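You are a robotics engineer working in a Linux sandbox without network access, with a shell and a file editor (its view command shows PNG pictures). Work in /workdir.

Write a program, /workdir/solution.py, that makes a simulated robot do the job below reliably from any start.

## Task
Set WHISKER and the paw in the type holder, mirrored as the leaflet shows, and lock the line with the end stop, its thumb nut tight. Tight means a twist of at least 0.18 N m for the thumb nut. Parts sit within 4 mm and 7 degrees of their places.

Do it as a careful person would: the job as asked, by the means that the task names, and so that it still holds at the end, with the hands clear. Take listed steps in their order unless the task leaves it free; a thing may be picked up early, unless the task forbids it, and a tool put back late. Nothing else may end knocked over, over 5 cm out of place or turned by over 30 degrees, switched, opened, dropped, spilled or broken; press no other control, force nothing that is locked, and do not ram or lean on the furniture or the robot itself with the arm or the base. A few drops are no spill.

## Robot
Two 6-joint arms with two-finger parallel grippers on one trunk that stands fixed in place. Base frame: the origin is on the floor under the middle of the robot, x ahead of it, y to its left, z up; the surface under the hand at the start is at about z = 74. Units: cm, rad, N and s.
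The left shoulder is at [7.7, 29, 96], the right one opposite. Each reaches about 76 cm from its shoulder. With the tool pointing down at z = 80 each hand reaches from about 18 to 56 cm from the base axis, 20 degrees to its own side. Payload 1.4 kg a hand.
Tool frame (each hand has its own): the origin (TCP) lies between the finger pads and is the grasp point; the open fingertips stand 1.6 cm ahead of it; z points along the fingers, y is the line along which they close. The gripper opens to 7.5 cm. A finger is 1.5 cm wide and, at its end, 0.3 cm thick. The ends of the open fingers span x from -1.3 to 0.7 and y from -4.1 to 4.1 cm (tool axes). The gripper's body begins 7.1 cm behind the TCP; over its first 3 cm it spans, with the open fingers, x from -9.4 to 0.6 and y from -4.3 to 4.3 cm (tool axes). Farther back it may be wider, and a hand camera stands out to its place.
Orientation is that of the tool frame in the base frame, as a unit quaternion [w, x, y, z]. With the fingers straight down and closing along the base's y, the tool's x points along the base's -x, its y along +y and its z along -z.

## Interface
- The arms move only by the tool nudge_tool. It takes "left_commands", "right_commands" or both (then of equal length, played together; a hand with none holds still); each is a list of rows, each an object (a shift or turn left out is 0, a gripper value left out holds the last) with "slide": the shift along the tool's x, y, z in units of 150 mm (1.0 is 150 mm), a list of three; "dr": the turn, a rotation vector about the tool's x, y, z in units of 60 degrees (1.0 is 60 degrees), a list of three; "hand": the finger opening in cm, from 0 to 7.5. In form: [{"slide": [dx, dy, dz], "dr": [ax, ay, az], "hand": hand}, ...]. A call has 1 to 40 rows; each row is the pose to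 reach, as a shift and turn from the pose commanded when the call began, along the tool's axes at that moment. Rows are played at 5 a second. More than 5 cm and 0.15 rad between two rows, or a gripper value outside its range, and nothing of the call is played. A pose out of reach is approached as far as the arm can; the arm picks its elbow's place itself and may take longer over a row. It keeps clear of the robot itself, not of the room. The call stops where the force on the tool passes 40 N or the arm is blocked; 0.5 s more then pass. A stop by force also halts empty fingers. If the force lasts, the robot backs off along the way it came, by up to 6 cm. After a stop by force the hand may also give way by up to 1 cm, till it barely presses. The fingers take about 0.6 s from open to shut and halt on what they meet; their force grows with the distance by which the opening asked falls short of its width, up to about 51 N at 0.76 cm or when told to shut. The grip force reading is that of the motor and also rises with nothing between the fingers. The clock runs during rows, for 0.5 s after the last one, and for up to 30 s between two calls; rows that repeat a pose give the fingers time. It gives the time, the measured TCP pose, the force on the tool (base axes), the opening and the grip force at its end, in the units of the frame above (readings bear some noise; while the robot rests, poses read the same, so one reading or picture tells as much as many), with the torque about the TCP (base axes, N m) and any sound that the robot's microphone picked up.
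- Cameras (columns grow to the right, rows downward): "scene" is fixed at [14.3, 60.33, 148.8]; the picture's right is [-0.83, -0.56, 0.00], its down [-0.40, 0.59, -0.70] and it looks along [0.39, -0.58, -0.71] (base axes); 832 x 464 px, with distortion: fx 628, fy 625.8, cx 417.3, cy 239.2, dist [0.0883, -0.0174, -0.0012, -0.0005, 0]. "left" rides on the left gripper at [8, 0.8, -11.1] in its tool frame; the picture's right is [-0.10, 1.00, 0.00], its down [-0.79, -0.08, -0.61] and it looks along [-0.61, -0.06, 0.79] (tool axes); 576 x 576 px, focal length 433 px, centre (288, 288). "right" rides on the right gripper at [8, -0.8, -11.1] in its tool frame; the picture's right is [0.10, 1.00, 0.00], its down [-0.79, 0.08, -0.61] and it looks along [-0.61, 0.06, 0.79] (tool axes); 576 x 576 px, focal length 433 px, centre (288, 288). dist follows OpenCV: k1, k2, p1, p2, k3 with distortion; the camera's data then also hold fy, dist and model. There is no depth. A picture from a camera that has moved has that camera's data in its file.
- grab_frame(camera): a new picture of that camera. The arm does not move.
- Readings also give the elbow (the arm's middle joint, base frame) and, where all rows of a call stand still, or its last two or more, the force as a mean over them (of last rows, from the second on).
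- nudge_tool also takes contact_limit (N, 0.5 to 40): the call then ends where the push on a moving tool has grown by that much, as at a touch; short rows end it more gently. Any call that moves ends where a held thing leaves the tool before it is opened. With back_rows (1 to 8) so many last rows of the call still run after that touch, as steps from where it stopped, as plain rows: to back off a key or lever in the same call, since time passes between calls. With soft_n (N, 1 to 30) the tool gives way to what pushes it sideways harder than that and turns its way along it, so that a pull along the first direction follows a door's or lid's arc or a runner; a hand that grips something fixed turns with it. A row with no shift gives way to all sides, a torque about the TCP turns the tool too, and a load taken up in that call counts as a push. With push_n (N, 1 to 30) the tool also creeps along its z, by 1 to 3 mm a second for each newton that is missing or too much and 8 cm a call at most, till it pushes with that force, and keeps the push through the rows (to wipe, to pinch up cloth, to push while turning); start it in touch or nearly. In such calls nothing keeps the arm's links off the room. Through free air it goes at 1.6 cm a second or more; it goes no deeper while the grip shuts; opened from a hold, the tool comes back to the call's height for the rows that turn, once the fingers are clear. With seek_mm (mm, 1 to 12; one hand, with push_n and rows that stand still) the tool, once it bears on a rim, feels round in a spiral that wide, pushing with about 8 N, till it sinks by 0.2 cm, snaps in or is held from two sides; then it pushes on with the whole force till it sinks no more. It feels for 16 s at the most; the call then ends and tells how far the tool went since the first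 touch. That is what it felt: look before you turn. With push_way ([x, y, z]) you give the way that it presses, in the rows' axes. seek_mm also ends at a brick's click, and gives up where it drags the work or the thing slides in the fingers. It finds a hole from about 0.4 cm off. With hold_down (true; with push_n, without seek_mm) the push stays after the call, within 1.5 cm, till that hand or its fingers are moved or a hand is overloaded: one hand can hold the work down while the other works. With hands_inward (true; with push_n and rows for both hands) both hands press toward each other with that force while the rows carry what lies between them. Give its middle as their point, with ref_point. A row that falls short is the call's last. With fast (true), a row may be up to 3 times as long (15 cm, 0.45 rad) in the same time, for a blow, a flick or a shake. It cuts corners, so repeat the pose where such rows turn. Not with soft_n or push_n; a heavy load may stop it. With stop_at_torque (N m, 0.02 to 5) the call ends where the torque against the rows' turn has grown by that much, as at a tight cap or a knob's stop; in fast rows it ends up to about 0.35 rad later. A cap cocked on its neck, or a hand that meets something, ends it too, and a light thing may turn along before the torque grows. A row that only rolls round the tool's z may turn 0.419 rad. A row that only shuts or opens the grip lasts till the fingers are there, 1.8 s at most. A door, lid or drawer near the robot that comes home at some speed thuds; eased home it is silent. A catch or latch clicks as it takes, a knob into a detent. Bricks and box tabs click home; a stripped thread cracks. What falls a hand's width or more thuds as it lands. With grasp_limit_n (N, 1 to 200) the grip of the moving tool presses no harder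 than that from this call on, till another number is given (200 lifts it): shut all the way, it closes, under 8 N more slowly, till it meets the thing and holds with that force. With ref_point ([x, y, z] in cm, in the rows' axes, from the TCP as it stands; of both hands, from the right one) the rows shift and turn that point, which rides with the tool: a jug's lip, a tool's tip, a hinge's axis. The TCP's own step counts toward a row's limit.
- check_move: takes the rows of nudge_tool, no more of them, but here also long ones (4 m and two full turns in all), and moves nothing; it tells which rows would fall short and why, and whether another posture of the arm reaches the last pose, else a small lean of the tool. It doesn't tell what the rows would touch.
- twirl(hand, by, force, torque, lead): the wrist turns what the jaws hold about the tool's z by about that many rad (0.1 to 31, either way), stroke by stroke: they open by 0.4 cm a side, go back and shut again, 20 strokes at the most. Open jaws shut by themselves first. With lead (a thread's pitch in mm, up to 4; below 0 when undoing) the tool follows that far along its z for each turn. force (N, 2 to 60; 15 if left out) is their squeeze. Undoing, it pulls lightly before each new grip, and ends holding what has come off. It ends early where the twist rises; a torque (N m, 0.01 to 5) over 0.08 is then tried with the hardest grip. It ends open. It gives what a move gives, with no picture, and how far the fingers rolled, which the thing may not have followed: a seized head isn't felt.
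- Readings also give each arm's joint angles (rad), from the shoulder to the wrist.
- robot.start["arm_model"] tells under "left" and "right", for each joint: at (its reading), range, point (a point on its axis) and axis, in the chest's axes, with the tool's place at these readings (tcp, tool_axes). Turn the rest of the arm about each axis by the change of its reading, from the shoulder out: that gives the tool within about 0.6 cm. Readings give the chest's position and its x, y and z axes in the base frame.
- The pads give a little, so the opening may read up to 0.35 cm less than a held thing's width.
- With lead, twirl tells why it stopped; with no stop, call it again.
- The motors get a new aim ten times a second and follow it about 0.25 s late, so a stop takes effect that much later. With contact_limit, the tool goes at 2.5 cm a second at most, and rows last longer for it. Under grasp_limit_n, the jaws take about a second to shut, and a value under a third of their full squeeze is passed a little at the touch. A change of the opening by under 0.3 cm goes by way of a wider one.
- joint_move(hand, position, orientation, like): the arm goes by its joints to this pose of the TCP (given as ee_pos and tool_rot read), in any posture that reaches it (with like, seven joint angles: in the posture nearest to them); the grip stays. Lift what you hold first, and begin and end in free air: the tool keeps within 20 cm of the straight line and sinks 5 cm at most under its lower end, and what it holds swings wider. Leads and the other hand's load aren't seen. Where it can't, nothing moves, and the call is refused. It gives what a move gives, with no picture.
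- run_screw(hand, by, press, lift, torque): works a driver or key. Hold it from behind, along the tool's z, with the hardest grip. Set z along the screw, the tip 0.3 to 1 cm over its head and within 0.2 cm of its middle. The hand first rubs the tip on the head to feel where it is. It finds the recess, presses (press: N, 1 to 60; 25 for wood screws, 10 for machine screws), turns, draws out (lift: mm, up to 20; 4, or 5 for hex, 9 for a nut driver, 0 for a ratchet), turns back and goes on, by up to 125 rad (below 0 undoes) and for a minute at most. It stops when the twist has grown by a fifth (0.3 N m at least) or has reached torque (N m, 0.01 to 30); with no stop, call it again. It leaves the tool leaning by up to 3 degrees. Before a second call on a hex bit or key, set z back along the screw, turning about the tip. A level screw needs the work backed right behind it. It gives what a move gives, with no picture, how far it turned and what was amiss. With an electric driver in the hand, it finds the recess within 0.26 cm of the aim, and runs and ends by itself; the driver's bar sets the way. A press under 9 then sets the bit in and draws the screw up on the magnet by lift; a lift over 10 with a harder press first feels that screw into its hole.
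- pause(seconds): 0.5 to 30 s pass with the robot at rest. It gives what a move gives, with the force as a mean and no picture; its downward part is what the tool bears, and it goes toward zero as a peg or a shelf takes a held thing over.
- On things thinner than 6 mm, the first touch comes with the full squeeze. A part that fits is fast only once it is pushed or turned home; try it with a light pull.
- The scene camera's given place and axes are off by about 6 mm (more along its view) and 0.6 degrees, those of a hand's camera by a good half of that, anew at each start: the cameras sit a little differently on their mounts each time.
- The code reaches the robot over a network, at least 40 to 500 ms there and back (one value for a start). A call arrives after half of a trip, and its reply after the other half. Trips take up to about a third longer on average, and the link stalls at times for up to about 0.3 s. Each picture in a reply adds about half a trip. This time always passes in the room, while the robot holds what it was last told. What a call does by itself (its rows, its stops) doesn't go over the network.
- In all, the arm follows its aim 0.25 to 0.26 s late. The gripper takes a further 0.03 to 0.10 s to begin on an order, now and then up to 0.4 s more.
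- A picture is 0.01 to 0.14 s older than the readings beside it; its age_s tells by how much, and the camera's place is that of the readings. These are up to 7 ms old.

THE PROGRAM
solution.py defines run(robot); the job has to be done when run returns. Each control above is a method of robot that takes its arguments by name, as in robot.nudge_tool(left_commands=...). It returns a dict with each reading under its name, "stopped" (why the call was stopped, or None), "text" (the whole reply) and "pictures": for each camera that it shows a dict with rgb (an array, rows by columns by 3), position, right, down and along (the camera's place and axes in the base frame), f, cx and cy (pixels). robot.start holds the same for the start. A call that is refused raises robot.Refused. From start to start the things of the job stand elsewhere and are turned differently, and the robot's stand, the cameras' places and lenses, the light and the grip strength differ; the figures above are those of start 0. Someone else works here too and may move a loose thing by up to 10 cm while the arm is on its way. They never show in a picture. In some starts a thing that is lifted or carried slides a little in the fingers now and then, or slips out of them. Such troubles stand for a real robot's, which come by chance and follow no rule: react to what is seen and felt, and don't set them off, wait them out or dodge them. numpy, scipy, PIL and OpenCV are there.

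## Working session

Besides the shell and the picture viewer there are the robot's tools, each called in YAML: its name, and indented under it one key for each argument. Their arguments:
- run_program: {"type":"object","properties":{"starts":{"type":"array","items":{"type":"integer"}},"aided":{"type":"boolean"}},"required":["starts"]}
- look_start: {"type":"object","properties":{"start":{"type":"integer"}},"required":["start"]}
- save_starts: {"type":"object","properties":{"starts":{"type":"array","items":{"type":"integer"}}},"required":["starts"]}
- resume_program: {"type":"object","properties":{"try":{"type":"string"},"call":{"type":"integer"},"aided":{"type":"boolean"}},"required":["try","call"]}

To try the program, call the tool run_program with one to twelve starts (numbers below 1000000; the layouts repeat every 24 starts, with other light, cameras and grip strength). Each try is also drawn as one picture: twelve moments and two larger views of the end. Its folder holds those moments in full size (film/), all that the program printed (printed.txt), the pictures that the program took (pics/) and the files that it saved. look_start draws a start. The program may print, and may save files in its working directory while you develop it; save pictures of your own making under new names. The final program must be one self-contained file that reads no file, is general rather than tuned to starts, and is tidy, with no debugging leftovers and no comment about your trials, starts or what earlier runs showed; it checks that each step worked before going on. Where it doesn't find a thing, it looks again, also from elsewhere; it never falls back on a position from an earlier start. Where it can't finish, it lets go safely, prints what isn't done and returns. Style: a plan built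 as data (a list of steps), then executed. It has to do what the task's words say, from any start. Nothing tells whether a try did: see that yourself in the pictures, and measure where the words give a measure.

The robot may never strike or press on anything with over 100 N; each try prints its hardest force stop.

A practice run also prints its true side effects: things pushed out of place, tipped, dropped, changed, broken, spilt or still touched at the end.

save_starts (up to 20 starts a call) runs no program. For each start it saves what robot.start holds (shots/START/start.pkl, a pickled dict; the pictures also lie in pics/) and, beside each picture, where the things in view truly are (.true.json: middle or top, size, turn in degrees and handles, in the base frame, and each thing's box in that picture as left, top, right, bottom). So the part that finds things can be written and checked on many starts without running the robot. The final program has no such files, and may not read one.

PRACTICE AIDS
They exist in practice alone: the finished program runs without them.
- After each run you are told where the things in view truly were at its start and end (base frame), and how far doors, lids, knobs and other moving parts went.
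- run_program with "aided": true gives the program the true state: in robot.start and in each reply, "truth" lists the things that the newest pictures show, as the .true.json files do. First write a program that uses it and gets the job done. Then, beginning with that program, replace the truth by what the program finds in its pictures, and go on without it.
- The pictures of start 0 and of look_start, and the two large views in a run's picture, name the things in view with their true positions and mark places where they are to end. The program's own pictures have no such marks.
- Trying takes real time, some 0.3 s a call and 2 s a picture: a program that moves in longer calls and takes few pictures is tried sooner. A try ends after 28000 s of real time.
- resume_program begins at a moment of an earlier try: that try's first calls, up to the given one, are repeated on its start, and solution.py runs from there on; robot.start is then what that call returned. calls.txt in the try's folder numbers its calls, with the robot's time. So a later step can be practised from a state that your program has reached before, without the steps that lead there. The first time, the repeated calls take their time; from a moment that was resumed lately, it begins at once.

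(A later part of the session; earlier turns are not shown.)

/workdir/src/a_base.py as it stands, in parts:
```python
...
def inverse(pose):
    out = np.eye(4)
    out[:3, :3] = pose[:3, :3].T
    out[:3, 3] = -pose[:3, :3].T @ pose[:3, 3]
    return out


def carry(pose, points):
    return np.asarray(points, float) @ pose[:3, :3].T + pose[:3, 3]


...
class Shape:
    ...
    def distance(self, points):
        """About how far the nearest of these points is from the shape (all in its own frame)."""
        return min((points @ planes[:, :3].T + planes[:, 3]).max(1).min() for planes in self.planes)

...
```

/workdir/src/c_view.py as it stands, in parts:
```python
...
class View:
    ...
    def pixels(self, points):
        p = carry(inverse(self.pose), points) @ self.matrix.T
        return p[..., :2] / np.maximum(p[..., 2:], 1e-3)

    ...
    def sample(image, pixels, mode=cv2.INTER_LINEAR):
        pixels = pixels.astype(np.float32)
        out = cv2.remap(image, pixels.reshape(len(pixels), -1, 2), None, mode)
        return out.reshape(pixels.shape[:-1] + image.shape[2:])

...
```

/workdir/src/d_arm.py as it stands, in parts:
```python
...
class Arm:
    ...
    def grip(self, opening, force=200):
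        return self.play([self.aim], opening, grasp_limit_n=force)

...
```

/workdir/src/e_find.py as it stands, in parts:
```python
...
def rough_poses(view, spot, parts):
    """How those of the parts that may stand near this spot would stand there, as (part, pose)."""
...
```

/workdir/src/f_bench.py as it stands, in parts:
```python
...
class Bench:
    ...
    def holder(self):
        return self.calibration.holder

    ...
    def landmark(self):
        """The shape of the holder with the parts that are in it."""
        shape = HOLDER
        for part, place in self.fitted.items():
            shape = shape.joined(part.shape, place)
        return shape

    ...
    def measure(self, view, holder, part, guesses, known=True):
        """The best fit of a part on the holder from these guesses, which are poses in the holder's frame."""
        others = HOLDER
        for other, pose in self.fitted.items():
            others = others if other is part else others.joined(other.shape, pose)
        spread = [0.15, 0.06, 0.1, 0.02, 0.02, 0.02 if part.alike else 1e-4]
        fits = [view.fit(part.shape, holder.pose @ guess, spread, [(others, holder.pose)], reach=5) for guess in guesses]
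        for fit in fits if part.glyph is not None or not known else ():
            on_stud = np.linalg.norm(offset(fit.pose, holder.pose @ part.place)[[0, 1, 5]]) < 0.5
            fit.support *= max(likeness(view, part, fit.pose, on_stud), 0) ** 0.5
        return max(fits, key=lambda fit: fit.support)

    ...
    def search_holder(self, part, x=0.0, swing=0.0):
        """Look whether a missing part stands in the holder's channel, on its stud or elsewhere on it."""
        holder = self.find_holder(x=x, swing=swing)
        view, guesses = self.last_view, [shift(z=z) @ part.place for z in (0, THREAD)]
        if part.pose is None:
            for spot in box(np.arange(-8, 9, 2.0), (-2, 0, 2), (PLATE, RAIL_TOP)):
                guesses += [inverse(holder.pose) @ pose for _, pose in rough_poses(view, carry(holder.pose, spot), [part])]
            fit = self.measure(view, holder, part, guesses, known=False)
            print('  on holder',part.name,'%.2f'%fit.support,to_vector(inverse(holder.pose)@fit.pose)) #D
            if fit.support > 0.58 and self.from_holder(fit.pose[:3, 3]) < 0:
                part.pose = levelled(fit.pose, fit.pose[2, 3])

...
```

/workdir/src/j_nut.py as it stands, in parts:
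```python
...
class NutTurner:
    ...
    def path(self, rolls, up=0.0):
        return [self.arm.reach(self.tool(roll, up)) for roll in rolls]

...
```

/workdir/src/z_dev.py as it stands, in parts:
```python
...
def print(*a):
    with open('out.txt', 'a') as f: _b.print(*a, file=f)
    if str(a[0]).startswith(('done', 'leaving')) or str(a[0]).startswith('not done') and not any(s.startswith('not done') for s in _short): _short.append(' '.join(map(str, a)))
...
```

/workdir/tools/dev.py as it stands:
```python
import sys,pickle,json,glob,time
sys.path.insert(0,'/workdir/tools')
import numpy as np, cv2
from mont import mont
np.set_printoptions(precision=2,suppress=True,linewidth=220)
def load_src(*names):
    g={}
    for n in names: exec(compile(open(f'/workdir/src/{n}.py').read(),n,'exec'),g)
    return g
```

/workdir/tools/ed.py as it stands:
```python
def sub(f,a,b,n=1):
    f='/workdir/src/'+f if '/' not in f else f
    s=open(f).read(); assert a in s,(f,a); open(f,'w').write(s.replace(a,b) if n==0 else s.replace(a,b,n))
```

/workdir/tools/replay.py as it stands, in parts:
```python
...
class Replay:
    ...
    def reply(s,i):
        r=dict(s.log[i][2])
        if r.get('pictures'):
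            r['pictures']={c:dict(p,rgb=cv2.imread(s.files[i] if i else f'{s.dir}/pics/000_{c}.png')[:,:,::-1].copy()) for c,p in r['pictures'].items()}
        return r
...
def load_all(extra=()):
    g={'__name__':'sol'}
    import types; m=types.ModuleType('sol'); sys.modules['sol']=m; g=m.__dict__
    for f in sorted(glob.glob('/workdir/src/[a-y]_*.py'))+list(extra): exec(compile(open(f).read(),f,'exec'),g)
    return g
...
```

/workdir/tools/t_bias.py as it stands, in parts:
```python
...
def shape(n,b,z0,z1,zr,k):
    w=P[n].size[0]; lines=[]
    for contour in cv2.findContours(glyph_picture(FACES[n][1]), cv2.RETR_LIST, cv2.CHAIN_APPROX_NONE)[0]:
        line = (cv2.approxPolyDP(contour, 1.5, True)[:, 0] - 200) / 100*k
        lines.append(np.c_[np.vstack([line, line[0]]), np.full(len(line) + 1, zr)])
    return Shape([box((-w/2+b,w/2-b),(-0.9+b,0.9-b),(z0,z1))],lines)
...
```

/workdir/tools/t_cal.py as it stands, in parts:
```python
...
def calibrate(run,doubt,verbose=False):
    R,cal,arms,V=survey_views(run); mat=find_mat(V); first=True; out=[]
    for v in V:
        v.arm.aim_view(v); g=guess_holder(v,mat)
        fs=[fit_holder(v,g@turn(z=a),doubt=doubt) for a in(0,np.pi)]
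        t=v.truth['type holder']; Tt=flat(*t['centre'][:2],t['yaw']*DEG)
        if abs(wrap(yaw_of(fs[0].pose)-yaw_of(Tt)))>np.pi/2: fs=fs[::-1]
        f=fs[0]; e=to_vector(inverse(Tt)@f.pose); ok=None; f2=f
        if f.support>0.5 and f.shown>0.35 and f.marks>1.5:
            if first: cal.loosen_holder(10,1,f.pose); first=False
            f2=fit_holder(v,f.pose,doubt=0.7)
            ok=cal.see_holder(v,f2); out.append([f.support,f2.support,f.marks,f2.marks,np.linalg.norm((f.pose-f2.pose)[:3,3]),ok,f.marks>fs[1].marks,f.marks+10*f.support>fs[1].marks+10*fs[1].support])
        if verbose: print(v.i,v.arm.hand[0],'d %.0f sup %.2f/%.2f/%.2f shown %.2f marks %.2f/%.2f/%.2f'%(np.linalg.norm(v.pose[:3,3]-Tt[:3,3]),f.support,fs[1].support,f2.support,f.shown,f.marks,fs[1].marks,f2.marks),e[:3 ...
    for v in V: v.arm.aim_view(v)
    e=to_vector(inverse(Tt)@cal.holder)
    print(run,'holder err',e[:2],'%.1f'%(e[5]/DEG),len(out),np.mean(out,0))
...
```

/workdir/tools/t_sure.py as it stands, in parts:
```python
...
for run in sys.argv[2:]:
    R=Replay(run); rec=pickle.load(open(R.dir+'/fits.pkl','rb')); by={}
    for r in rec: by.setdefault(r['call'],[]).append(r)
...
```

```bash
cd /workdir; cat src/e_find.py src/b_things.py
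```

```text
# ---------------------------------------------------------------------------------- finding things

BENCH = (18.0, 86.0, -40.0, 60.0)


def grid(area, step):
    return np.arange(area[0], area[1], step), np.arange(area[2], area[3], step)


def around(radius):
    """Level shifts of up to this length along x and y."""
    return box(*[np.arange(-radius, radius + 0.01, 0.12)] * 2, (0,))


def find_mat(views):
    """The red mat's least and greatest x and y."""
    xs, ys = grid(BENCH, 0.25)
    votes = np.zeros((len(ys), len(xs)))
    for view in views:
        rgb, valid = view.plan(shift(z=TABLE), xs, ys)
        r, g, b = np.moveaxis(np.log(rgb + 5), 2, 0)
        red = (r - g > 0.17) & (g - b < 0.75 * (r - g) - 0.02)
        distance = np.hypot(np.hypot(xs[None] - view.pose[0, 3], ys[:, None] - view.pose[1, 3]), 20)
        votes += np.where(red, 1, -1) * valid / distance ** 4
    labels, count = ndimage.label(ndimage.binary_opening(votes > 0, iterations=4))
    if count == 0:
        raise Setback("the mat wasn't found")
    mat = labels == np.bincount(labels[labels > 0]).argmax()
    along, across = mat.sum(0), mat.sum(1)
    return np.r_[xs[along > 0.3 * along.max()][[0, -1]], ys[across > 0.3 * across.max()][[0, -1]]]


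def guess_holder(view, area):
    """The pose, up to a half turn, of the grey patch that is most like the holder."""
    step = 0.4
    xs, ys = grid(np.add(area, [-12, 12, -12, 12]), step)
    rgb, valid = view.plan(shift(z=TABLE + 1.6), xs, ys)
    r, g, b = np.moveaxis(rgb, 2, 0)
    light = r + g + b + 30
    colour = np.maximum(r - b, 1.3 * np.abs(r - g)) / light
    grey = (np.clip(np.minimum((0.1 - colour) / 0.03, (light - 200) / 50), -1, 1) * valid).astype(np.float32)
    x, y = np.meshgrid(*[np.arange(-32, 33) * step] * 2)
    best = (-1, None)
    for yaw in np.arange(0, 180, 3) * DEG:
        out = np.maximum(np.abs(x * np.cos(yaw) + y * np.sin(yaw)) - 9.7,
                         np.abs(y * np.cos(yaw) - x * np.sin(yaw)) - 3.4)
        inside, rim = out < 0, (out > 0.3) & (out < 1.8)
        kernel = (inside / inside.sum() - rim / rim.sum()).astype(np.float32)
        _, score, _, (i, j) = cv2.minMaxLoc(cv2.filter2D(grey, -1, kernel)[30:-30, 30:-30])
        if score > best[0]:
            best = score, flat(xs[i + 30], ys[j + 30], yaw)
    return best[1]


def lengthwise(view, poses, shape, others, slides):
    """For each of these like poses, shifted along its x by each of the slides (in steps of 0.05 cm): how well
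    the holder's ends and the print on its label show there."""
    xs, eye = np.arange(-260, 261) / 20, view.pose[:3, 3]
    scores = np.zeros((len(poses), len(slides)))
    for y, z in STRIPS:
        strip = box(xs, y + np.array([-0.18, -0.06, 0.06, 0.18]), (z,))
        clear = ~shape.hides(strip.clip(-7, 7), carry(inverse(poses[0]), eye))
        for other, place in others:
            clear &= ~other.hides(carry(inverse(place) @ poses[0], strip), carry(inverse(place), eye))
        pixels = np.array([view.pixels(carry(pose, strip)) for pose in poses])
        valid = (view.shows(pixels) & clear).reshape(len(poses), -1, 4).all(2)
        valid = ndimage.binary_erosion(valid, np.ones((1, 9)))
        r, g, b = np.moveaxis(view.sample(view.tone, pixels).reshape(len(poses), -1, 4, 3).mean(2), 2, 0)
        greyer = ndimage.gaussian_filter1d(b - r, 1.2, order=1) * valid
        for side in (1, -1):
            step = np.maximum(-side * greyer[:, 260 + 193 * side + slides], 0)
            scores += step / (step + 0.04)
        if (y, z) == STRIPS[0]:
            ink = (ndimage.grey_closing(g, (1, 14)) - g) * valid * (np.abs(xs - 2.5) < 7)
            prints = np.array([np.roll(np.pad(PRINT, 80), slide) for slide in slides])
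            ink, prints = (v - ndimage.gaussian_filter1d(v, 25) for v in (ink, prints))
            norms = np.outer(np.linalg.norm(ink * valid, axis=1) + 0.1, np.linalg.norm(prints, axis=1))
            scores += 5 * (ink * valid) @ prints.T / norms
    return scores


def fit_holder(view, guess, shape=HOLDER, others=(), doubt=1.0, rise=0.6):
    """Fit the holder, or the shape that it has with the parts in it, from a guess with this much doubt (1: rough).
    others: shapes that hide it, with their poses. Its long edges tell all but where it lies along them and,
    seen from the side, how far it is; its ends and its label tell the rest."""
    spread = np.array([1e-3, 0.5, rise, 0.04, 0.04, 0.03]) * doubt
    fit = view.fit(shape.along_x(), guess, spread, others, reach=round(10 + 14 * doubt))
    if fit.cov is None:
        return fit
    cov = np.linalg.inv(np.linalg.inv(fit.cov) + np.diag(spread ** -2))
    tries = np.random.default_rng(0).normal(size=(40, 6)) * np.linspace(0, 2, 40)[:, None]
    poses = [fit.pose @ shift(*shape.middle) @ from_vector(v) @ shift(*-shape.middle)
             for v in tries @ np.linalg.cholesky(cov).T]
    slides = np.arange(-round(50 * doubt), round(50 * doubt) + 1)
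    scores = lengthwise(view, poses, shape, others, slides) - 0.01 * np.sum(tries ** 2, 1)[:, None]
    best, slide = np.unravel_index(scores.argmax(), scores.shape)
    fit = view.fit(shape, poses[best] @ shift(slides[slide] / 20), [0.04, 0.1, 0.1, 0.01, 0.01, 0.01], others, reach=2)
    if fit.cov is not None:
        fit.marks, fit.cov = scores.max(), np.linalg.inv(np.linalg.inv(fit.cov) + np.diag([150, 0, 0, 0, 0, 0]))
    fit.margin = scores.max() - scores[:, np.abs(slides - slides[slide]) > 4].max() #D
    fit.pick = best, slides[slide] #D
    return fit


def is_brass(rgb):
    r, g, b = np.moveaxis(np.log(rgb + 5), -1, 0)
    return (g - b > 0.52) & (r - g > -0.05) & (r - g < 0.85)


def is_black(rgb):
    r, g, b = np.moveaxis(np.log(rgb + 5), -1, 0)
    return (g - b < 0.35) & (((np.abs(r - g) < 0.15) & (np.abs(g - b) < 0.14) & (g < np.log(125))) | (g < np.log(36)))


def patches(view, area, colour, height):
    """The spots on the bench where the picture has a patch of this colour, for things of that height."""
    xs, ys = grid(area, 0.15)
    rgb, valid = view.plan(shift(z=TABLE + height / 2), xs, ys)
    nearest = ndimage.distance_transform_edt(~valid, return_distances=False, return_indices=True)
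    ground = cv2.medianBlur(np.uint8(rgb[tuple(nearest)]), 51)
    odd = np.abs(np.log((rgb + 10) / (ground + 10.0))).max(2) > 0.22
    mask = ndimage.binary_closing(colour(rgb) & odd & valid, iterations=2).astype(np.float32)
    mass = cv2.GaussianBlur(mask, (0, 0), 6)
    peaks = (mass == ndimage.maximum_filter(mass, 13)) & (mass > 0.16)
    spots = [np.array([xs[i], ys[j], TABLE]) for j, i in zip(*np.nonzero(peaks))]
    return [spot for spot in spots if np.linalg.norm(view.pose[:3, 3] - spot) < 48]


def glyph_template(part, yaw=0.0):
    """The relief and the extent of the face on a grid of 29 x 29 points, 0.1 cm apart."""
    x, y = np.meshgrid(*[np.arange(-14, 15, dtype=np.float32) / 10] * 2)
    u, v = np.float32([x * np.cos(yaw) + y * np.sin(yaw), y * np.cos(yaw) - x * np.sin(yaw)])
    relief = cv2.remap(part.glyph, 200 + 100 * u, 200 + 100 * v, cv2.INTER_LINEAR)
    return relief.ravel(), ((np.abs(u) < part.size[0] / 2) & (np.abs(v) < DEPTH / 2)).ravel()


def correlate(pictures, reliefs, faces):
    """The correlation of each picture with each relief within its face."""
    count = faces.sum(1)
    reliefs = (reliefs - ((reliefs * faces).sum(1) / count)[:, None]) * faces
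    spread = np.maximum(pictures ** 2 @ faces.T - (pictures @ faces.T) ** 2 / count, 0) + 15 ** 2 * count
    return pictures @ reliefs.T / np.sqrt(spread * (reliefs ** 2).sum(1))


def read_glyph(view, spot, types):
    """The three types whose faces are most like what stands near this spot, each with a rough pose."""
    steps = np.arange(-26, 27) / 10
    rgb, _ = view.plan(shift(*spot) @ shift(z=RELIEF), steps, steps)
    windows = np.lib.stride_tricks.sliding_window_view(rgb[..., 1], (29, 29)).reshape(-1, 29 * 29)
    yaws, found = np.arange(36) * 10 * DEG, []
    for part in types:
        scores = correlate(windows, *map(np.float32, zip(*[glyph_template(part, yaw) for yaw in yaws])))
        j, i, k = np.unravel_index(scores.argmax(), (25, 25, 36))
        found.append((scores.max(), part, shift(*spot) @ flat((i - 12) / 10, (j - 12) / 10, yaws[k], 0)))
    return [entry[1:] for entry in sorted(found, key=lambda entry: -entry[0])[:3] if entry[0] > 0.5]


def likeness(view, part, pose, on_stud=False):
    """How well the top of the part shows there, from 0 to 1."""
    if part.glyph is not None:
        steps = np.arange(-14, 15) / 10
        rgb, valid = view.plan(pose @ shift(z=RELIEF), steps, steps)
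        relief, face = glyph_template(part)
        face = face & valid.ravel()
        if face.sum() < 40:
            return 0.0
        return float(correlate(rgb[..., 1].reshape(1, -1), relief[None], np.float32(face[None]))[0, 0])

    def colours(*circle):
        return view.sample(view.rgb, view.pixels(carry(pose, ring(*circle))))

    if part.alike == 0:
        top, hole = colours(0.8, part.size[2]), colours(0.1, part.size[2])
        dark = np.clip((0.9 - hole[:, 1].mean() / (top[:, 1].mean() + 1)) / 0.35, 0, 1)
        brass_or_glare = top[:, 1] > np.minimum(1.25 * top[:, 2] + 10, 215)
        return float(brass_or_glare.mean() * dark)
    black = is_black(colours(0.65, part.size[2], 0.8)).mean() * (1 - is_black(colours(3.0, 0.7)).mean())
    return float(black if on_stud else black * semblance(view, part, pose))


def semblance(view, part, pose, others=()):
    """How well the sides of a part in any pose show there, from 0 to 1: with its face or hole, or else plain."""
    eye = view.pose[:3, 3]
    toward = carry(inverse(pose), eye) - part.shape.middle
    scores, weights = [0.5], [1.0]
    for normal, points, bright in part.sides:
        points, facing = carry(pose, points), normal @ toward / np.linalg.norm(toward)
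        clear = view.shows(view.pixels(points))
        for other, place in others:
            clear &= ~other.hides(carry(inverse(place), points), carry(inverse(place), eye))
        if facing > 0.2 and clear.sum() > 20:
            tone, bright = view.sample(view.tone, view.pixels(points[clear]))[:, 1], bright[clear]
            match = np.mean((tone - tone.mean()) * bright) / ((tone.std() + 0.005) * (bright.std() + 1e-6))
            scores.append(np.clip(match / 0.7, 0, 1) if bright.std() > 0.1 else np.exp(-(tone.std() / 0.3) ** 2))
            weights.append(facing * clear.sum())
    return np.average(scores, weights=weights)


def fit_part(view, part, guess, others=(), rise=0.25, known=False):
    """Fit a part that rests on something from a rough guess. Unless it is known to be that part,
    its support includes its likeness."""
    up = guess[2, :3] ** 2
    turns = np.maximum(0.06 * up, 0.01 if up.max() > 0.995 else 0.08) * [1, 1, 1 if part.alike else 1e-3]
    fit = view.fit(part.shape, guess, np.r_[0.2 + (rise - 0.2) * up, turns], others, reach=7)
    if fit.support > 0 and not known:
        fit.support *= max(likeness(view, part, fit.pose), 0) ** 0.5
    return fit


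def rough_poses(view, spot, parts):
    """How those of the parts that may stand near this spot would stand there, as (part, pose)."""
    found = read_glyph(view, spot, [part for part in parts if part.glyph is not None])
    for part in parts:
        if part.glyph is None:
            yaws = np.arange(0, 360, 7.5) * DEG if part.alike else [0]
            pose = view.scan(part.shape, [shift(*spot) @ turn(z=yaw) for yaw in yaws], around(1.3))
            found += [(part, pose @ turn(z=yaw)) for yaw in (0, np.pi)[:1 + part.alike]]
    return found


def colour_of(part):
    return is_black if part.name == "end stop" else is_brass


def find_parts(view, area, parts):
    """Every sight of a part that stands upright on the bench, as (part, fit)."""
    sights = []
    for colour, height in ((is_brass, 2.0), (is_black, 1.4)):
        rivals = [part for part in parts.values() if colour_of(part) is colour]
        for spot in patches(view, area, colour, height):
            fits = [(part, fit_part(view, part, pose)) for part, pose in rough_poses(view, spot, rivals)]
            sights.append(max(fits, key=lambda sight: sight[1].support))
    return [(part, fit) for part, fit in sights if fit.support > 0.58 and fit.shown > 0.8]


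def fit_fallen(views, part, middle, others):
    """Fit a part that lies anyhow near this point in several pictures: first its outline, flat on a side or
    else leaning, then which of its sides is which."""
    area, height = np.repeat(middle[:2], 2) + [-7, 7, -7, 7], middle[2] - TABLE
    found = [[spot + [0, 0, height] for spot in patches(view, area, colour_of(part), 2 * height)] for view in views]
    for radius in (3.0, 1.5):
        spots = [min((spot for spot in own if np.linalg.norm(spot - middle) < radius),
                     key=lambda spot: np.linalg.norm(spot - middle), default=middle) for own in found]
        middle = np.median(spots, 0)
    centred, slides = shift(*-part.shape.middle), around(1.2)

    def slid(rotation):
        return [view.slide(part.shape, shift(*spot) @ rotation @ centred, slides) for view, spot in zip(views, spots)]

    def fitted(rotation):
        fits = [fit_part(view, part, pose, others, 0.5, known=True) for view, (_, pose) in zip(views, slid(rotation))]
        for view, fit in zip(views, fits):
            fit.support *= semblance(view, part, fit.pose, others) ** 0.5
        weights = np.array([(fit.support > 0) * fit.shown + 1e-3 for fit in fits])
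        supports = np.array([fit.support for fit in fits])
        middles = [carry(fit.pose, part.shape.middle) for fit in fits]
        pose = fits[np.argmax(supports * weights)].pose.copy()
        pose[:3, 3] = np.average(middles, 0, weights * supports ** 2 + 1e-6) - pose[:3, :3] @ part.shape.middle
        return Fit(settled(pose), np.average(supports, weights=weights), weights.sum())

    level = [turn(z=yaw * DEG) @ side for yaw in np.arange(0, 180, 6) for side in (turn(), turn(x=np.pi / 2), turn(y=np.pi / 2))]
    leaning = [turn(*vector) for vector in Rotation.random(1500, 0).as_rotvec()]
    best = Fit(shift(*middle))
    for rotations, count in ((level, 1), (leaning, 2)):
        outlines = sorted(rotations, key=lambda rotation: -sum(score for score, _ in slid(rotation)))[:count]
        fits = [fitted(outline @ side) for outline in outlines for side in CUBE]
        fits.sort(key=lambda fit: -fit.support); print('   fallen',[('%.2f'%f.support,round(lean_of(f.pose)/DEG)) for f in fits[:5]]) #D
        fit = max(fits, key=lambda fit: fit.support)
        best = fit if fit.support > best.support + 0.03 else best
        if best.support > 0.75:
            break
    return best


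# ---------------------------------------------------------------------------------- the things

PLATE, RAIL_TOP, CLOSED_END, STUD_X, STUD_TOP = 1.2, 2.2, 8.29, -7.61, 4.0
DEPTH, FACE, RELIEF, BEVEL = 1.8, 2.1, 2.3, 0.014
THREAD, PITCH, BOSS = 0.6, 0.1, 0.8
RAIL = np.array([(x, y, z) for x in (-9.7, 9.7)
                 for y, z in ((0.95, PLATE), (1.72, PLATE), (1.72, RAIL_TOP), (1.1, RAIL_TOP), (0.95, 2.0))])
HOLDER = Shape([np.vstack([box((-9.7, 9.7), (-3.4, 3.4), (0, 1.11)), box((-9.61, 9.61), (-3.31, 3.31), (PLATE,))]),
                RAIL, RAIL * [1, -1, 1], box((CLOSED_END, 9.7), (-0.95, 0.95), (PLATE, 2.16)),
                np.vstack([ring(r, z, STUD_X, 12) for r, z in ((0.3, PLATE), (0.3, 3.93), (0.23, STUD_TOP))])],
               spacing=0.25)

# Flat strips along the holder, as y and z, and how dark the print on the first one is every 0.05 cm.
STRIPS = ((-2.55, PLATE), (2.55, PLATE), (-1.4, RAIL_TOP), (1.4, RAIL_TOP))
PRINT = np.array(list("0" * 157 + "16951014961144347510234320045433311573024434310364223631473048610000159411244"
                      "4431167312552145433310000068400352134212441145113531367203543331135200" + "0" * 57), float)

# Each type's width and the strokes of its mirrored face; a stroke of one point carries its radius.
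H = 0.595
FACES = {
    "W": (2.2, [[(-0.83, H), (-0.42, -H), (0, 0.34), (0.42, -H), (0.83, H)]]),
    "H": (1.7, [[(-0.58, H), (-0.58, -H)], [(0.58, H), (0.58, -H)], [(-0.58, 0), (0.58, 0)]]),
    "I": (1.1, [[(-0.27, H), (0.27, H)], [(-0.27, -H), (0.27, -H)], [(0, H), (0, -H)]]),
    "S": (1.4, [[(-0.43, 0.39), (-0.23, H), (0.23, H), (0.43, 0.39), (0.43, 0.21), (0.23, 0.03),
                 (-0.23, -0.03), (-0.43, -0.21), (-0.43, -0.39), (-0.23, -H), (0.23, -H), (0.43, -0.39)]]),
    "K": (1.6, [[(0.53, H), (0.53, -H)], [(0.53, -0.15), (-0.49, H)], [(0.16, 0.11), (-0.53, -H)]]),
    "E": (1.3, [[(-0.38, H), (0.38, H), (0.38, -H), (-0.38, -H)], [(0.38, 0), (-0.23, 0)]]),
    "R": (1.5, [[(0.48, -H), (0.48, H), (-0.21, H), (-0.43, 0.43), (-0.43, 0.17), (-0.21, 0), (0.48, 0)],
                [(0, 0), (-0.48, -H)]]),
    "paw": (2.0, [(0, -0.32, 0.46), (0.255, 0.56, 0.23), (-0.255, 0.56, 0.23), (0.675, 0.17, 0.23),
                  (-0.675, 0.17, 0.23)]),
}


@dataclass(eq=False)
class Part:
    """A loose part. size is that of its body, place its pose in the holder, alike the number of turns about z
    in which it looks the same (0: any) and hole its hole's x and radius. pose is where it was last seen."""
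    name: str
    size: np.ndarray
    shape: Shape
    place: np.ndarray
    alike: int = 1
    glyph: np.ndarray = None
    hole: tuple = None
    pose: np.ndarray = None
    lost: np.ndarray = None

    @property
    def fallen(self):
        return self.pose is not None and lean_of(self.pose) > 0.1

    def floor(self, pose):
        """The height of its lowest point in this pose."""
        return (self.shape.corners @ pose[2, :3]).min() + pose[2, 3]

    def resting(self, rotation):
        """Its pose when it is turned like this and rests over the origin."""
        pose = rotation @ shift(*-self.shape.middle)
        return shift(z=-self.floor(pose)) @ pose

    def lose(self, pose):
        """It is no longer where it was thought to be."""
        self.pose, self.lost = None, np.r_[pose[:2, 3], TABLE]

    @cached_property
    def sides(self):
        """Its flat sides, each as its normal, points on it and how bright these are, from 0 to 1."""
        sides = []
        for axis, sign in itertools.product(range(3) if self.alike else [2], (1, -1)):
            spans = [[sign * half] if k == axis else np.arange(0.15 - half, half - 0.14, 0.1)
                     for k, half in enumerate(self.size / 2)]
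            points = box(*spans) + [0, 0, self.size[2] / 2]
            points = points if self.alike else points[np.hypot(*points[:, :2].T) < 1.2]
            bright = np.ones(len(points))
            if axis == 2 and self.hole is not None:
                bright = 1.0 * (np.hypot(points[:, 0] - self.hole[0], points[:, 1]) > self.hole[1])
            elif axis == 2 and sign == 1:
                points[:, 2] = RELIEF - 0.05
                bright = self.glyph[tuple(np.rint(200 + 100 * points[:, 1::-1].T).astype(int))]
            sides.append((sign * np.eye(3)[axis], points, bright))
        return sides


def glyph_picture(strokes):
    """The face's relief on a grid of 0.01 cm whose middle is at 200, 200."""
    picture = np.zeros((401, 401), np.uint8)
    for stroke in strokes:
        if isinstance(stroke, tuple):
            x, y, radius = (round(100 * v) for v in stroke)
            cv2.circle(picture, (200 + x, 200 + y), radius, 1, -1)
        else:
            cv2.polylines(picture, [np.rint(200 + 100 * np.array(stroke)).astype(np.int32)], False, 1, 28)
    return picture


def make_parts():
    parts, end = {}, CLOSED_END
    for name, (width, strokes) in FACES.items():
        glyph = glyph_picture(strokes)
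        lines = []
        for contour in cv2.findContours(glyph, cv2.RETR_LIST, cv2.CHAIN_APPROX_NONE)[0]:
            line = (cv2.approxPolyDP(contour, 1.5, True)[:, 0] - 200) / 100
            lines.append(np.c_[np.vstack([line, line[0]]), np.full(len(line) + 1, RELIEF)])
        shape = Shape([box((-1, 1), (-1, 1), (0, 1)) * [width / 2 - BEVEL, DEPTH / 2 - BEVEL, FACE]], lines)
        parts[name] = Part(name, np.array([width, DEPTH, FACE]), shape, shift(end - width / 2, 0, PLATE),
                           2 if name in "HIS" else 1, cv2.GaussianBlur(np.float32(glyph), (0, 0), 6))
        end -= width
    stop = Shape([box((-2.1, 2.1), (-DEPTH / 2, DEPTH / 2), (0, 1.4))], [ring(0.42, z, -0.8) for z in (0, 1.4)])
    parts["end stop"] = Part("end stop", np.array([4.2, DEPTH, 1.4]), stop, shift(STUD_X + 0.8, 0, PLATE),
                             hole=(-0.8, 0.42))
    nut = Shape([np.vstack([ring(1.345, z, sides=32) for z in (0.4, 1.6)]), np.vstack([ring(BOSS, z) for z in (0, 0.4)])],
                [ring(0.33, z) for z in (0, 1.6)])
    parts["thumb nut"] = Part("thumb nut", np.array([2.6, 2.6, 1.6]), nut, shift(STUD_X, 0, PLATE + 1.4), 0,
                              hole=(0.0, 0.33))
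    return parts
```

```bash
cd /workdir; cat > tools/outs.py <<'E'
import sys; sys.path.insert(0,'/workdir/tools')
from replay import *
np.set_printoptions(precision=1,suppress=True,linewidth=200)
tot=0
for d in sorted(glob.glob('/workdir/runs/0[2-9]*')):
    if not os.path.exists(d+'/log.pkl'): continue
    try: log=pickle.load(open(d+'/log.pkl','rb'))
    except Exception: continue
    if len(log[0])!=3 or len(log[-1])!=3 or len(log)<150: continue
    out=[]; grip=None; n=0
    for i,(nm,kw,r) in enumerate(log):
        if nm!='nudge_tool' or 't' not in r: continue
        h='left' if 'left_commands' in kw else 'right'; rows=kw[h+'_commands']
        if rows[-1].get('hand')==0 and kw.get('grasp_limit_n')==20: grip=(i,r['t'],r[h+'_grip_width'],np.array(r[h+'_ee_pos']),h); n+=1
        elif rows[-1].get('hand'): grip=None
        elif grip and grip[4]==h and r[h+'_grip_width']<0.5:
            p=np.array(r[h+'_ee_pos'])
            out.append('[%d +%dc %.0fs w%.1f dz%.1f dxy%.0f%s]'%(i,i-grip[0],r['t']-grip[1],grip[2],p[2]-grip[3][2],np.hypot(*(p-grip[3])[:2]),' T' if 'thud' in r['text']+log[min(i+1,len(log)-1)][2].get('text','') else '')); grip=None
    print(os.path.basename(d),n,*out)
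E
python3 tools/outs.py
```

```text
030_start18 23
030_start22 14
032_start18 10
032_start22 21
032_start4 14 [523 +79c 130s w2.6 dz12.1 dxy9]
032_start7 11 [189 +1c 3s w1.8 dz2.0 dxy0]
033_start22 0
035_start48 12
035_start49 13
036_start50 12 [381 +4c 8s w1.8 dz7.4 dxy18]
036_start53 16
036_start54 14
036_start56 14
036_start57 3 [101 +4c 5s w1.8 dz6.1 dxy2]
036_start59 12
037_start48 8
037_start59 9
038_start48 10
038_start59 20
039_start50 21 [346 +4c 6s w1.8 dz4.5 dxy1]
039_start57 14
040_start60 10
040_start61 15
040_start62 15
040_start63 17
040_start64 4
040_start65 15
041_start64 14
041_start66 15
041_start67 18 [267 +4c 5s w1.8 dz5.5 dxy0]
041_start68 16
041_start69 15
041_start70 27 [60 +4c 6s w1.3 dz5.0 dxy0] [92 +4c 6s w1.3 dz5.0 dxy1] [616 +1c 1s w0.0 dz0.4 dxy0] [1065 +4c 6s w2.6 dz4.3 dxy1] [1090 +5c 8s w2.6 dz6.1 dxy11]
041_start71 12
041_start72 15 [217 +4c 5s w1.8 dz4.7 dxy0]
042_start67 0
043_start72 3 [42 +1c 3s w2.6 dz1.5 dxy0]
044_start73 17 [246 +4c 7s w1.7 dz6.5 dxy9] [280 +5c 8s w2.3 dz6.0 dxy13]
044_start74 18 [276 +4c 5s w1.2 dz5.1 dxy0] [556 +4c 5s w1.8 dz5.4 dxy0] [623 +5c 7s w2.6 dz7.4 dxy7 T]
044_start75 14
044_start76 12
044_start77 16
044_start78 14
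044_start79 19
044_start80 14
044_start81 14
044_start82 13
```

```bash
cd /workdir; cat > tools/t_nut.py <<'E'
import sys; sys.path.insert(0,'/workdir/tools')
from replay import *
g=load_all(); P=g['make_parts'](); nut=P['thumb nut']
for d in sorted(glob.glob('/workdir/runs/04[0-4]*')):
    if not os.path.exists(d+'/fits.pkl'): continue
    R=Replay(d); rec=pickle.load(open(d+'/fits.pkl','rb'))
    best={}
    for r in rec:
        if r['name']=='thumb nut' and r['support']>best.get(r['call'],{'support':0})['support']: best[r['call']]=r
    out=[]
    for c in sorted(best)[-14:]:
        r=best[c]; pic=list(R.reply(c)['pictures'].values())[0]; v=g['View'](pic,np.eye(4))
        top=v.sample(v.rgb,v.pixels(g['carry'](r['seen'],g['ring'](0.8,1.6))))
        out.append('%.2f/%.2f'%(r['support'],(top[:,1]>np.minimum(1.25*top[:,2]+10,215)).mean()))
    print(os.path.basename(d)[-7:],*out[:3],*out[-4:])
E
python3 tools/t_nut.py; cat src/a_base.py | sed -n 75,172p
```

```text
start60 0.93/1.00 0.96/1.00 0.93/1.00 0.93/1.00 0.93/1.00 0.93/1.00 0.31/1.00
start61 0.94/1.00 0.93/1.00 0.94/1.00 0.93/1.00 0.94/1.00 0.94/1.00 0.12/1.00
start62 0.96/1.00 0.89/1.00 0.90/1.00 0.81/1.00 0.88/1.00 0.88/1.00 0.92/1.00
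start63 0.97/1.00 0.98/1.00 0.95/1.00 0.95/1.00 0.92/1.00 0.94/1.00 0.92/1.00
start64 0.49/0.76 0.39/0.82 0.36/1.00 0.50/0.82 0.56/1.00 0.62/1.00 0.64/0.94
start65 0.45/1.00 0.72/1.00 0.79/1.00 0.80/1.00 0.80/1.00 0.79/1.00 0.13/1.00
start64 0.96/1.00 0.96/1.00 0.94/1.00 0.95/1.00 0.91/1.00 0.95/1.00 0.05/0.47
start66 0.92/1.00 0.97/1.00 0.94/1.00 0.96/1.00 0.98/1.00 0.98/1.00 0.39/0.71
start67 0.90/1.00 0.92/1.00 0.90/1.00 0.91/1.00 0.86/1.00 0.86/1.00 0.18/0.47
start68 0.96/1.00 0.91/1.00 0.88/1.00 0.92/1.00 0.94/1.00 0.94/1.00 0.97/1.00
start69 0.91/1.00 0.88/1.00 0.92/1.00 0.93/1.00 0.92/1.00 0.94/1.00 0.95/1.00
start70 0.84/1.00 0.76/1.00 0.81/1.00 0.83/1.00 0.77/1.00 0.78/1.00 0.05/0.00
start71 0.89/1.00 0.96/1.00 0.93/1.00 0.91/1.00 0.93/1.00 0.95/1.00 0.87/1.00
start72 0.29/1.00 0.40/1.00 0.35/1.00 0.57/0.00 0.11/0.00 0.36/1.00 0.30/1.00
start67
def lean_of(pose):
    return np.arccos(np.clip(pose[2, 2], -1, 1))


def levelled(pose, z=TABLE):
    return flat(pose[0, 3], pose[1, 3], yaw_of(pose), z)


def settled(pose):
    """The pose with the axis that is nearly plumb, if there is one, made so."""
    k = np.abs(pose[2, :3]).argmax()
    fix = np.cross(pose[:3, k] * np.sign(pose[2, k]), [0, 0, 1])
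    return pose if np.linalg.norm(fix) > 0.17 else pose @ turn(*fix @ pose[:3, :3])


def apart(a, b):
    """The level distance between two poses."""
    return np.hypot(*(a[:2, 3] - b[:2, 3]))


def wrap(angle):
    return (angle + np.pi) % (2 * np.pi) - np.pi


def box(xs, ys, zs):
    return np.array(list(itertools.product(xs, ys, zs)), float)


def ring(radius, z, x=0.0, sides=16):
    a = np.linspace(0, 2 * np.pi, sides + 1)
    return np.c_[x + radius * np.cos(a), radius * np.sin(a), np.full(sides + 1, z)]


CUBE = [turn(*vector).round() for vector in Rotation.create_group("O").as_rotvec()]


class Shape:
    """A union of convex solids and drawn lines, held as points along its edges."""

    def __init__(self, solids, lines=(), spacing=0.12):
        self.planes, self.corners = [], np.vstack([*solids, *lines])
        edges = []
        for points in solids:
            hull = ConvexHull(points)
            self.planes.append(np.unique(hull.equations.round(6), axis=0))
            normals = hull.equations[:, :3]
            for i, (face, others) in enumerate(zip(hull.simplices, hull.neighbors)):
                for k, j in enumerate(others):
                    if j > i and normals[i] @ normals[j] < 0.9999:
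                        edges.append((*points[np.delete(face, k)], normals[i], normals[j]))
        up = np.array([0.0, 0.0, 1.0])
        for line in lines:
            edges += [(a, b, up, -up) for a, b in zip(line, line[1:])]
        samples = []
        for a, b, n1, n2 in edges:
            length = np.linalg.norm(b - a)
            count = max(1, round(length / spacing))
            samples += [(a + (b - a) * (k + 0.5) / count, (b - a) / length, n1, n2) for k in range(count)]
        self.points, self.tangents, self.n1, self.n2 = map(np.array, zip(*samples))
        self.sharp = np.sum(self.n1 * self.n2, 1) < 0.82
        self.middle = (self.corners.min(0) + self.corners.max(0)) / 2

    def joined(self, other, pose):
        """This shape with the bulk of another one that has this pose in it. The edges stay its own."""
        both = copy.copy(self)
        both.planes = self.planes + [planes @ inverse(pose) for planes in other.planes]
        return both

    def along_x(self):
        """This shape with only those edges that run along its x."""
        part, keep = copy.copy(self), np.abs(self.tangents[:, 0]) > 0.999
        for name in ("points", "tangents", "n1", "n2", "sharp"):
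            setattr(part, name, getattr(self, name)[keep])
        return part

    def distance(self, points):
        """About how far the nearest of these points is from the shape (all in its own frame)."""
        return min((points @ planes[:, :3].T + planes[:, 3]).max(1).min() for planes in self.planes)

    def hides(self, points, eye):
        """Which of the points this shape hides from the eye (all in its own frame)."""
        hidden = np.zeros(len(points), bool)
        for planes in self.planes:
            start = points @ planes[:, :3].T + planes[:, 3] + 0.015
            rate = (eye - points) @ planes[:, :3].T
            t = -start / np.where(np.abs(rate) < 1e-9, 1e-9, rate)
            enter = np.where(rate < 0, t, 0).max(1)
            leave = np.where(rate >= 0, t, 1).min(1)
            hidden |= np.maximum(enter, 0) < leave
        return hidden

    def seen_from(self, eye):
        """The indices of the edge points that show as an edge from there."""
        front1 = np.sum(self.n1 * (eye - self.points), 1) > 0
        front2 = np.sum(self.n2 * (eye - self.points), 1) > 0
        index = np.flatnonzero(np.where(self.sharp, front1 | front2, front1 ^ front2))
        return index[~self.hides(self.points[index], eye)]
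[ WARN:0@5.762] global loadsave.cpp:275 findDecoder imread_('/workdir/runs/043_start72/pics/000_left.png'): can't open/read file: check file path/integrity
Traceback (most recent call last):
  File "/workdir/tools/t_nut.py", line 6, in <module>
    R=Replay(d); rec=pickle.load(open(d+'/fits.pkl','rb'))
  File "/workdir/tools/replay.py", line 10, in __init__
    s.files=dict(zip([i for i,l in enumerate(s.log) if l[0]=='grab_frame'],F)); s.start=s.reply(0)
                                                                                        ~~~~~~~^^^
  File "/workdir/tools/replay.py", line 14, in reply
    r['pictures']={c:dict(p,rgb=cv2.imread(s.files[i] if i else f'{s.dir}/pics/000_{c}.png')[:,:,::-1].copy()) for c,p in r['pictures'].items()}
                                ~~~~~~~~~~~~~~~~~~~~~~~~~~~~~~~~~~~~~~~~~~~~~~~~~~~~~~~~~~~~^^^^^^^^^^
TypeError: 'NoneType' object is not subscriptable
```

```bash
cd /workdir; python3 - <<'E'
import sys; sys.path.insert(0,'tools')
from ed import sub
sub('src/e_find.py','''        return float(brass_or_glare.mean() * dark)''','''        return float(brass_or_glare.mean() * (1 if on_stud else dark))''')
sub('src/f_bench.py','''        for fit in fits if part.glyph is not None or not known else ():
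''','''        for fit in fits if part.name != "end stop" or not known else ():
''')
sub('src/f_bench.py','''                guesses += [inverse(holder.pose) @ pose for _, pose in rough_poses(view, carry(holder.pose, spot), [part])]
            fit''','''                guesses += [inverse(holder.pose) @ pose for _, pose in rough_poses(view, carry(holder.pose, spot), [part])]
            guesses[2:] = [pose for pose in guesses[2:] if self.landmark.distance(carry(pose, part.shape.middle[None])) > 0.1]
            fit''')
E
grep -n "thumb nut doesn't go in" -B32 -A25 runs/044_start73/out.txt | cut -c1-200
```

```text
235-   hold 0.76 0.63 [-0.06 -0.01  0.14] 0.4 | holder 0.80 2.6 [ 0.21  0.02 -0.03] | at [-0.15 -0.08  3.38] [-0.2 -0.8  0.2] 
236-   hold 0.87 0.63 [-0.02 -0.    0.  ] 0.4 | holder 0.78 2.7 [ 0.04 -0.07 -0.09] | at [-0.02  0.15  2.15] [-0.1 -0.2 -0.1] 
237-   hold 0.88 0.61 [-0.03  0.01  0.04] 0.4 | holder 0.77 2.6 [ 0.07 -0.03  0.02] | at [0.06 0.08 0.32] [ 0.   0.2 -0. ] 
238-  SET end stop 0.94 0.77 [0.   0.04 0.16] [-0.07 -0.02 -0.  ] 
239-@500 put the thumb nut on the stud t=958
240-@500 fetch thumb nut t=958
241-route thumb nut 0.2 n 0 left tilt 0 skew 0 q 0 [30.52 -1.05] True
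242-  near thumb nut 0.95 1.00 [-0.17  0.22  0.35] 0.0 z 74.35
243-  near thumb nut 0.91 1.00 [ 0.18  0.17 -0.  ] 0.0 z 74.35
244-  down [-0.1   0.13  0.13] q2 1.63
245-   hold 0.90 0.66 [ 0.   -0.01 -0.15] 0.2
246-   hold 0.93 0.65 [-0.01 -0.    0.  ] 0.2 | holder 0.79 3.6 [0. 0. 0.] | at [0.3  0.41 4.44] [1.  0.4 1.5] 
247-   hold 0.95 0.64 [-0.04  0.    0.04] 0.4 | holder 0.78 3.0 [0.14 0.15 0.06] | at [-0.08  0.16  3.21] [-0.2 -0.4 -0.2] 
248-   hold 0.96 0.64 [-0.03  0.    0.03] 0.4 | holder 0.86 2.7 [-0.05  0.01  0.01] | at [0.15 0.01 1.66] [-0.5 -0.1  0.2] 
249-   hold 0.95 0.64 [-0.03  0.    0.03] 0.3 | holder 0.88 2.8 [-0.11  0.02 -0.03] | at [ 0.12 -0.11  1.91] [-0.4 -0.1  0.1] 
250-   hold 0.93 0.64 [-0.02  0.    0.02] 0.2 | holder 0.84 2.7 [-0.    0.01 -0.06] | at [0.11 0.46 1.45] [ 1.  -0.3  0.1] 
251-   hold 0.95 0.64 [-0.01  0.    0.01] 0.2 | holder 0.84 2.7 [-0.03  0.01 -0.06] | at [0.07 0.43 1.46] [ 1.2 -0.4  0.2] 
252-   hold 0.95 0.64 [-0.01 -0.    0.01] 0.1 | holder 0.82 2.8 [-0.02 -0.01 -0.04] | at [0.03 0.4  1.52] [ 1.8 -0.5  0. ] 
253-   hold 0.93 0.65 [-0.01 -0.    0.01] 0.6 | holder 0.81 2.7 [ 0.39 -0.   -0.01] | at [-0.08  0.55  1.51] [ 1.1 -0.6  0.1] 
254-   hold 0.94 0.64 [-0.01 -0.    0.  ] 0.4 | holder 0.86 2.8 [-0.2 -0.   0.1] | at [0.05 0.25 1.87] [-0.  -0.1 -0.1] 
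255-   hold 0.93 0.65 [-0.01  0.    0.  ] 0.3 | holder 0.87 2.8 [-0.21  0.03  0.06] | at [ 0.04 -0.04  2.12] [-0.2  0.2 -0.2] 
256-   hold 0.93 0.64 [-0.02  0.    0.02] 0.3 | holder 0.82 2.8 [ 0.36  0.   -0.07] | at [-0.56 -0.14  2.16] [-0.1  0.   0.1] 
257-   hold 0.94 0.64 [-0.02  0.    0.01] 0.3 | holder 0.86 2.7 [-0.18 -0.08 -0.  ] | at [-0.09 -0.02  1.94] [-0.3 -0.2  0. ] 
258-   hold 0.94 0.65 [-0.01  0.    0.01] 0.3 | holder 0.86 2.7 [-0.15  0.09 -0.05] | at [-0.02  0.24  1.47] [ 0.8 -0.3  0. ] 
259-   hold 0.93 0.65 [-0. -0. -0.] 0.2 | holder 0.85 2.7 [-0.08  0.03 -0.07] | at [-0.09  0.23  1.51] [ 1.1 -0.7  0. ] 
260-   hold 0.94 0.65 [-0.01  0.    0.  ] 0.2 | holder 0.84 2.9 [ 0.08  0.01 -0.04] | at [-0.32  0.17  1.55] [ 1.4 -1.   0.1] 
261-   hold 0.92 0.64 [-0.02 -0.    0.01] 0.5 | holder 0.87 2.9 [ 0.11 -0.04  0.04] | at [-0.11  0.52  1.52] [ 0.8 -0.5 -0.2] 
262-   hold 0.92 0.65 [-0.  0. -0.] 0.3 | holder 0.86 2.8 [ 0.09 -0.04  0.08] | at [0.14 0.05 2.07] [-0.2  0.  -0.1] 
263-   hold 0.93 0.64 [-0.02 -0.    0.02] 0.4 | holder 0.85 3.3 [-0.1   0.01 -0.01] | at [0.42 0.25 1.48] [0.1 0.  0. ] 
264-   hold 0.92 0.64 [-0.01 -0.    0.01] 0.3 | holder 0.83 3.2 [-0.09  0.02 -0.05] | at [0.4  0.22 1.55] [ 1.2 -0.3 -0. ] 
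265-   hold 0.93 0.64 [-0.01 -0.    0.01] 0.2 | holder 0.84 2.7 [ 0.    0.03 -0.07] | at [0.22 0.15 1.56] [ 1.5 -0.7 -0. ] 
266-   hold 0.94 0.63 [-0.03  0.    0.01] 1.5 | holder 0.87 3.2 [ 0.14 -0.03  0.04] | at [0.37 0.71 1.53] [ 0.9 -0.2 -0. ] 
267:put the thumb nut on the stud: the thumb nut doesn't go in
268-SETBACK
269-@561 put the thumb nut on the stud t=1104
270-  put 0.6 [ 0.09  0.23 -0.13]
271-  near thumb nut 0.98 1.00 [-0.13  0.08  0.12] 0.0 z 74.02
272-@576 fetch thumb nut t=1129
273-route thumb nut 1.3 n 0 left tilt 0 skew 0 q 0 [39.04 29.42] True
274-  near thumb nut 0.96 1.00 [-0.07 -0.03 -0.06] 0.0 z 73.94
275-  near thumb nut 0.89 1.00 [ 0.07 -0.19  0.03] 0.0 z 73.98
276-  down [-0.01  0.27  0.12] q2 1.89
277-  down [-0.04  0.15 -0.06] q2 1.89
278-   hold 0.94 0.62 [ 0.07 -0.01 -0.07] 0.3
279-   hold 0.93 0.62 [ 0.03 -0.   -0.03] 0.3 | holder 0.74 3.4 [0. 0. 0.] | at [-0.   -0.08  4.3 ] [ 0.9  0.2 -1.1] 
280-   hold 0.93 0.62 [-0.01 -0.    0.01] 0.1 | holder 0.78 2.8 [0.14 0.07 0.09] | at [-0.23 -0.24  2.75] [-0.2  0.5  0.5] 
281-   hold 0.92 0.62 [-0.  0.  0.] 0.1 | holder 0.79 2.9 [0.02 0.04 0.02] | at [-0.17 -0.05  2.91] [-0.1 -0.1  0.1] 
282-   hold 0.93 0.62 [-0. -0. -0.] 0.0 | holder 0.82 2.9 [ 0.13 -0.1  -0.04] | at [-0.13  0.05  2.18] [ 0.1 -0.1  0.4] 
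283-   hold 0.94 0.62 [-0.01  0.    0.02] 0.0 | holder 0.83 2.8 [-0.02  0.11 -0.08] | at [-0.07 -0.03  1.53] [-0.1  0.   0. ] 
284-   hold 0.92 0.62 [-0.  0.  0.] 0.1 | holder 0.87 2.7 [-0.28  0.01 -0.02] | at [0.28 0.02 1.54] [-0.1 -0.3  0. ] 
285-   hold 0.95 0.62 [ 0. -0.  0.] 0.1 | holder 0.81 2.8 [ 0.08  0.06 -0.03] | at [-0.04  0.06  1.51] [-0.1 -0.7  0.1] 
286-   hold 0.95 0.62 [-0. -0.  0.] 0.0 | holder 0.83 2.8 [ 0.23 -0.09 -0.02] | at [-0.08  0.25  1.52] [ 0.8 -0.7  0.2] 
287-   hold 0.91 0.62 [-0.01  0.    0.02] 0.1 | holder 0.85 2.9 [-0.43  0.05  0.06] | at [ 0.2  -0.22  1.9 ] [-0.6 -0.3 -0.3] 
288-   hold 0.90 0.62 [-0.01  0.    0.01] 0.1 | holder 0.81 2.7 [0.41 0.04 0.07] | at [-0.55 -0.31  2.13] [-0.1  1.4  0.7] 
289-   hold 0.94 0.62 [ 0.01 -0.   -0.  ] 0.1 | holder 0.84 3.0 [-0.09 -0.02 -0.01] | at [-0.31  0.05  1.99] [ 0.  -0.7 -0.3] 
290-   hold 0.93 0.62 [-0.02  0.    0.03] 0.0 | holder 0.82 2.9 [ 0.19 -0.06 -0.09] | at [-0.47  0.2   1.51] [ 0.4 -0.1  0.2] 
291-   hold 0.93 0.62 [-0.   -0.    0.01] 0.1 | holder 0.86 2.8 [-0.22  0.02 -0.05] | at [-0.18  0.2   1.54] [0.9 0.1 0. ] 
292-   hold 0.94 0.62 [ 0. -0.  0.] 0.1 | holder 0.79 2.8 [ 0.19  0.04 -0.02] | at [-0.41  0.22  1.55] [1.3 0.1 0. ] 
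```

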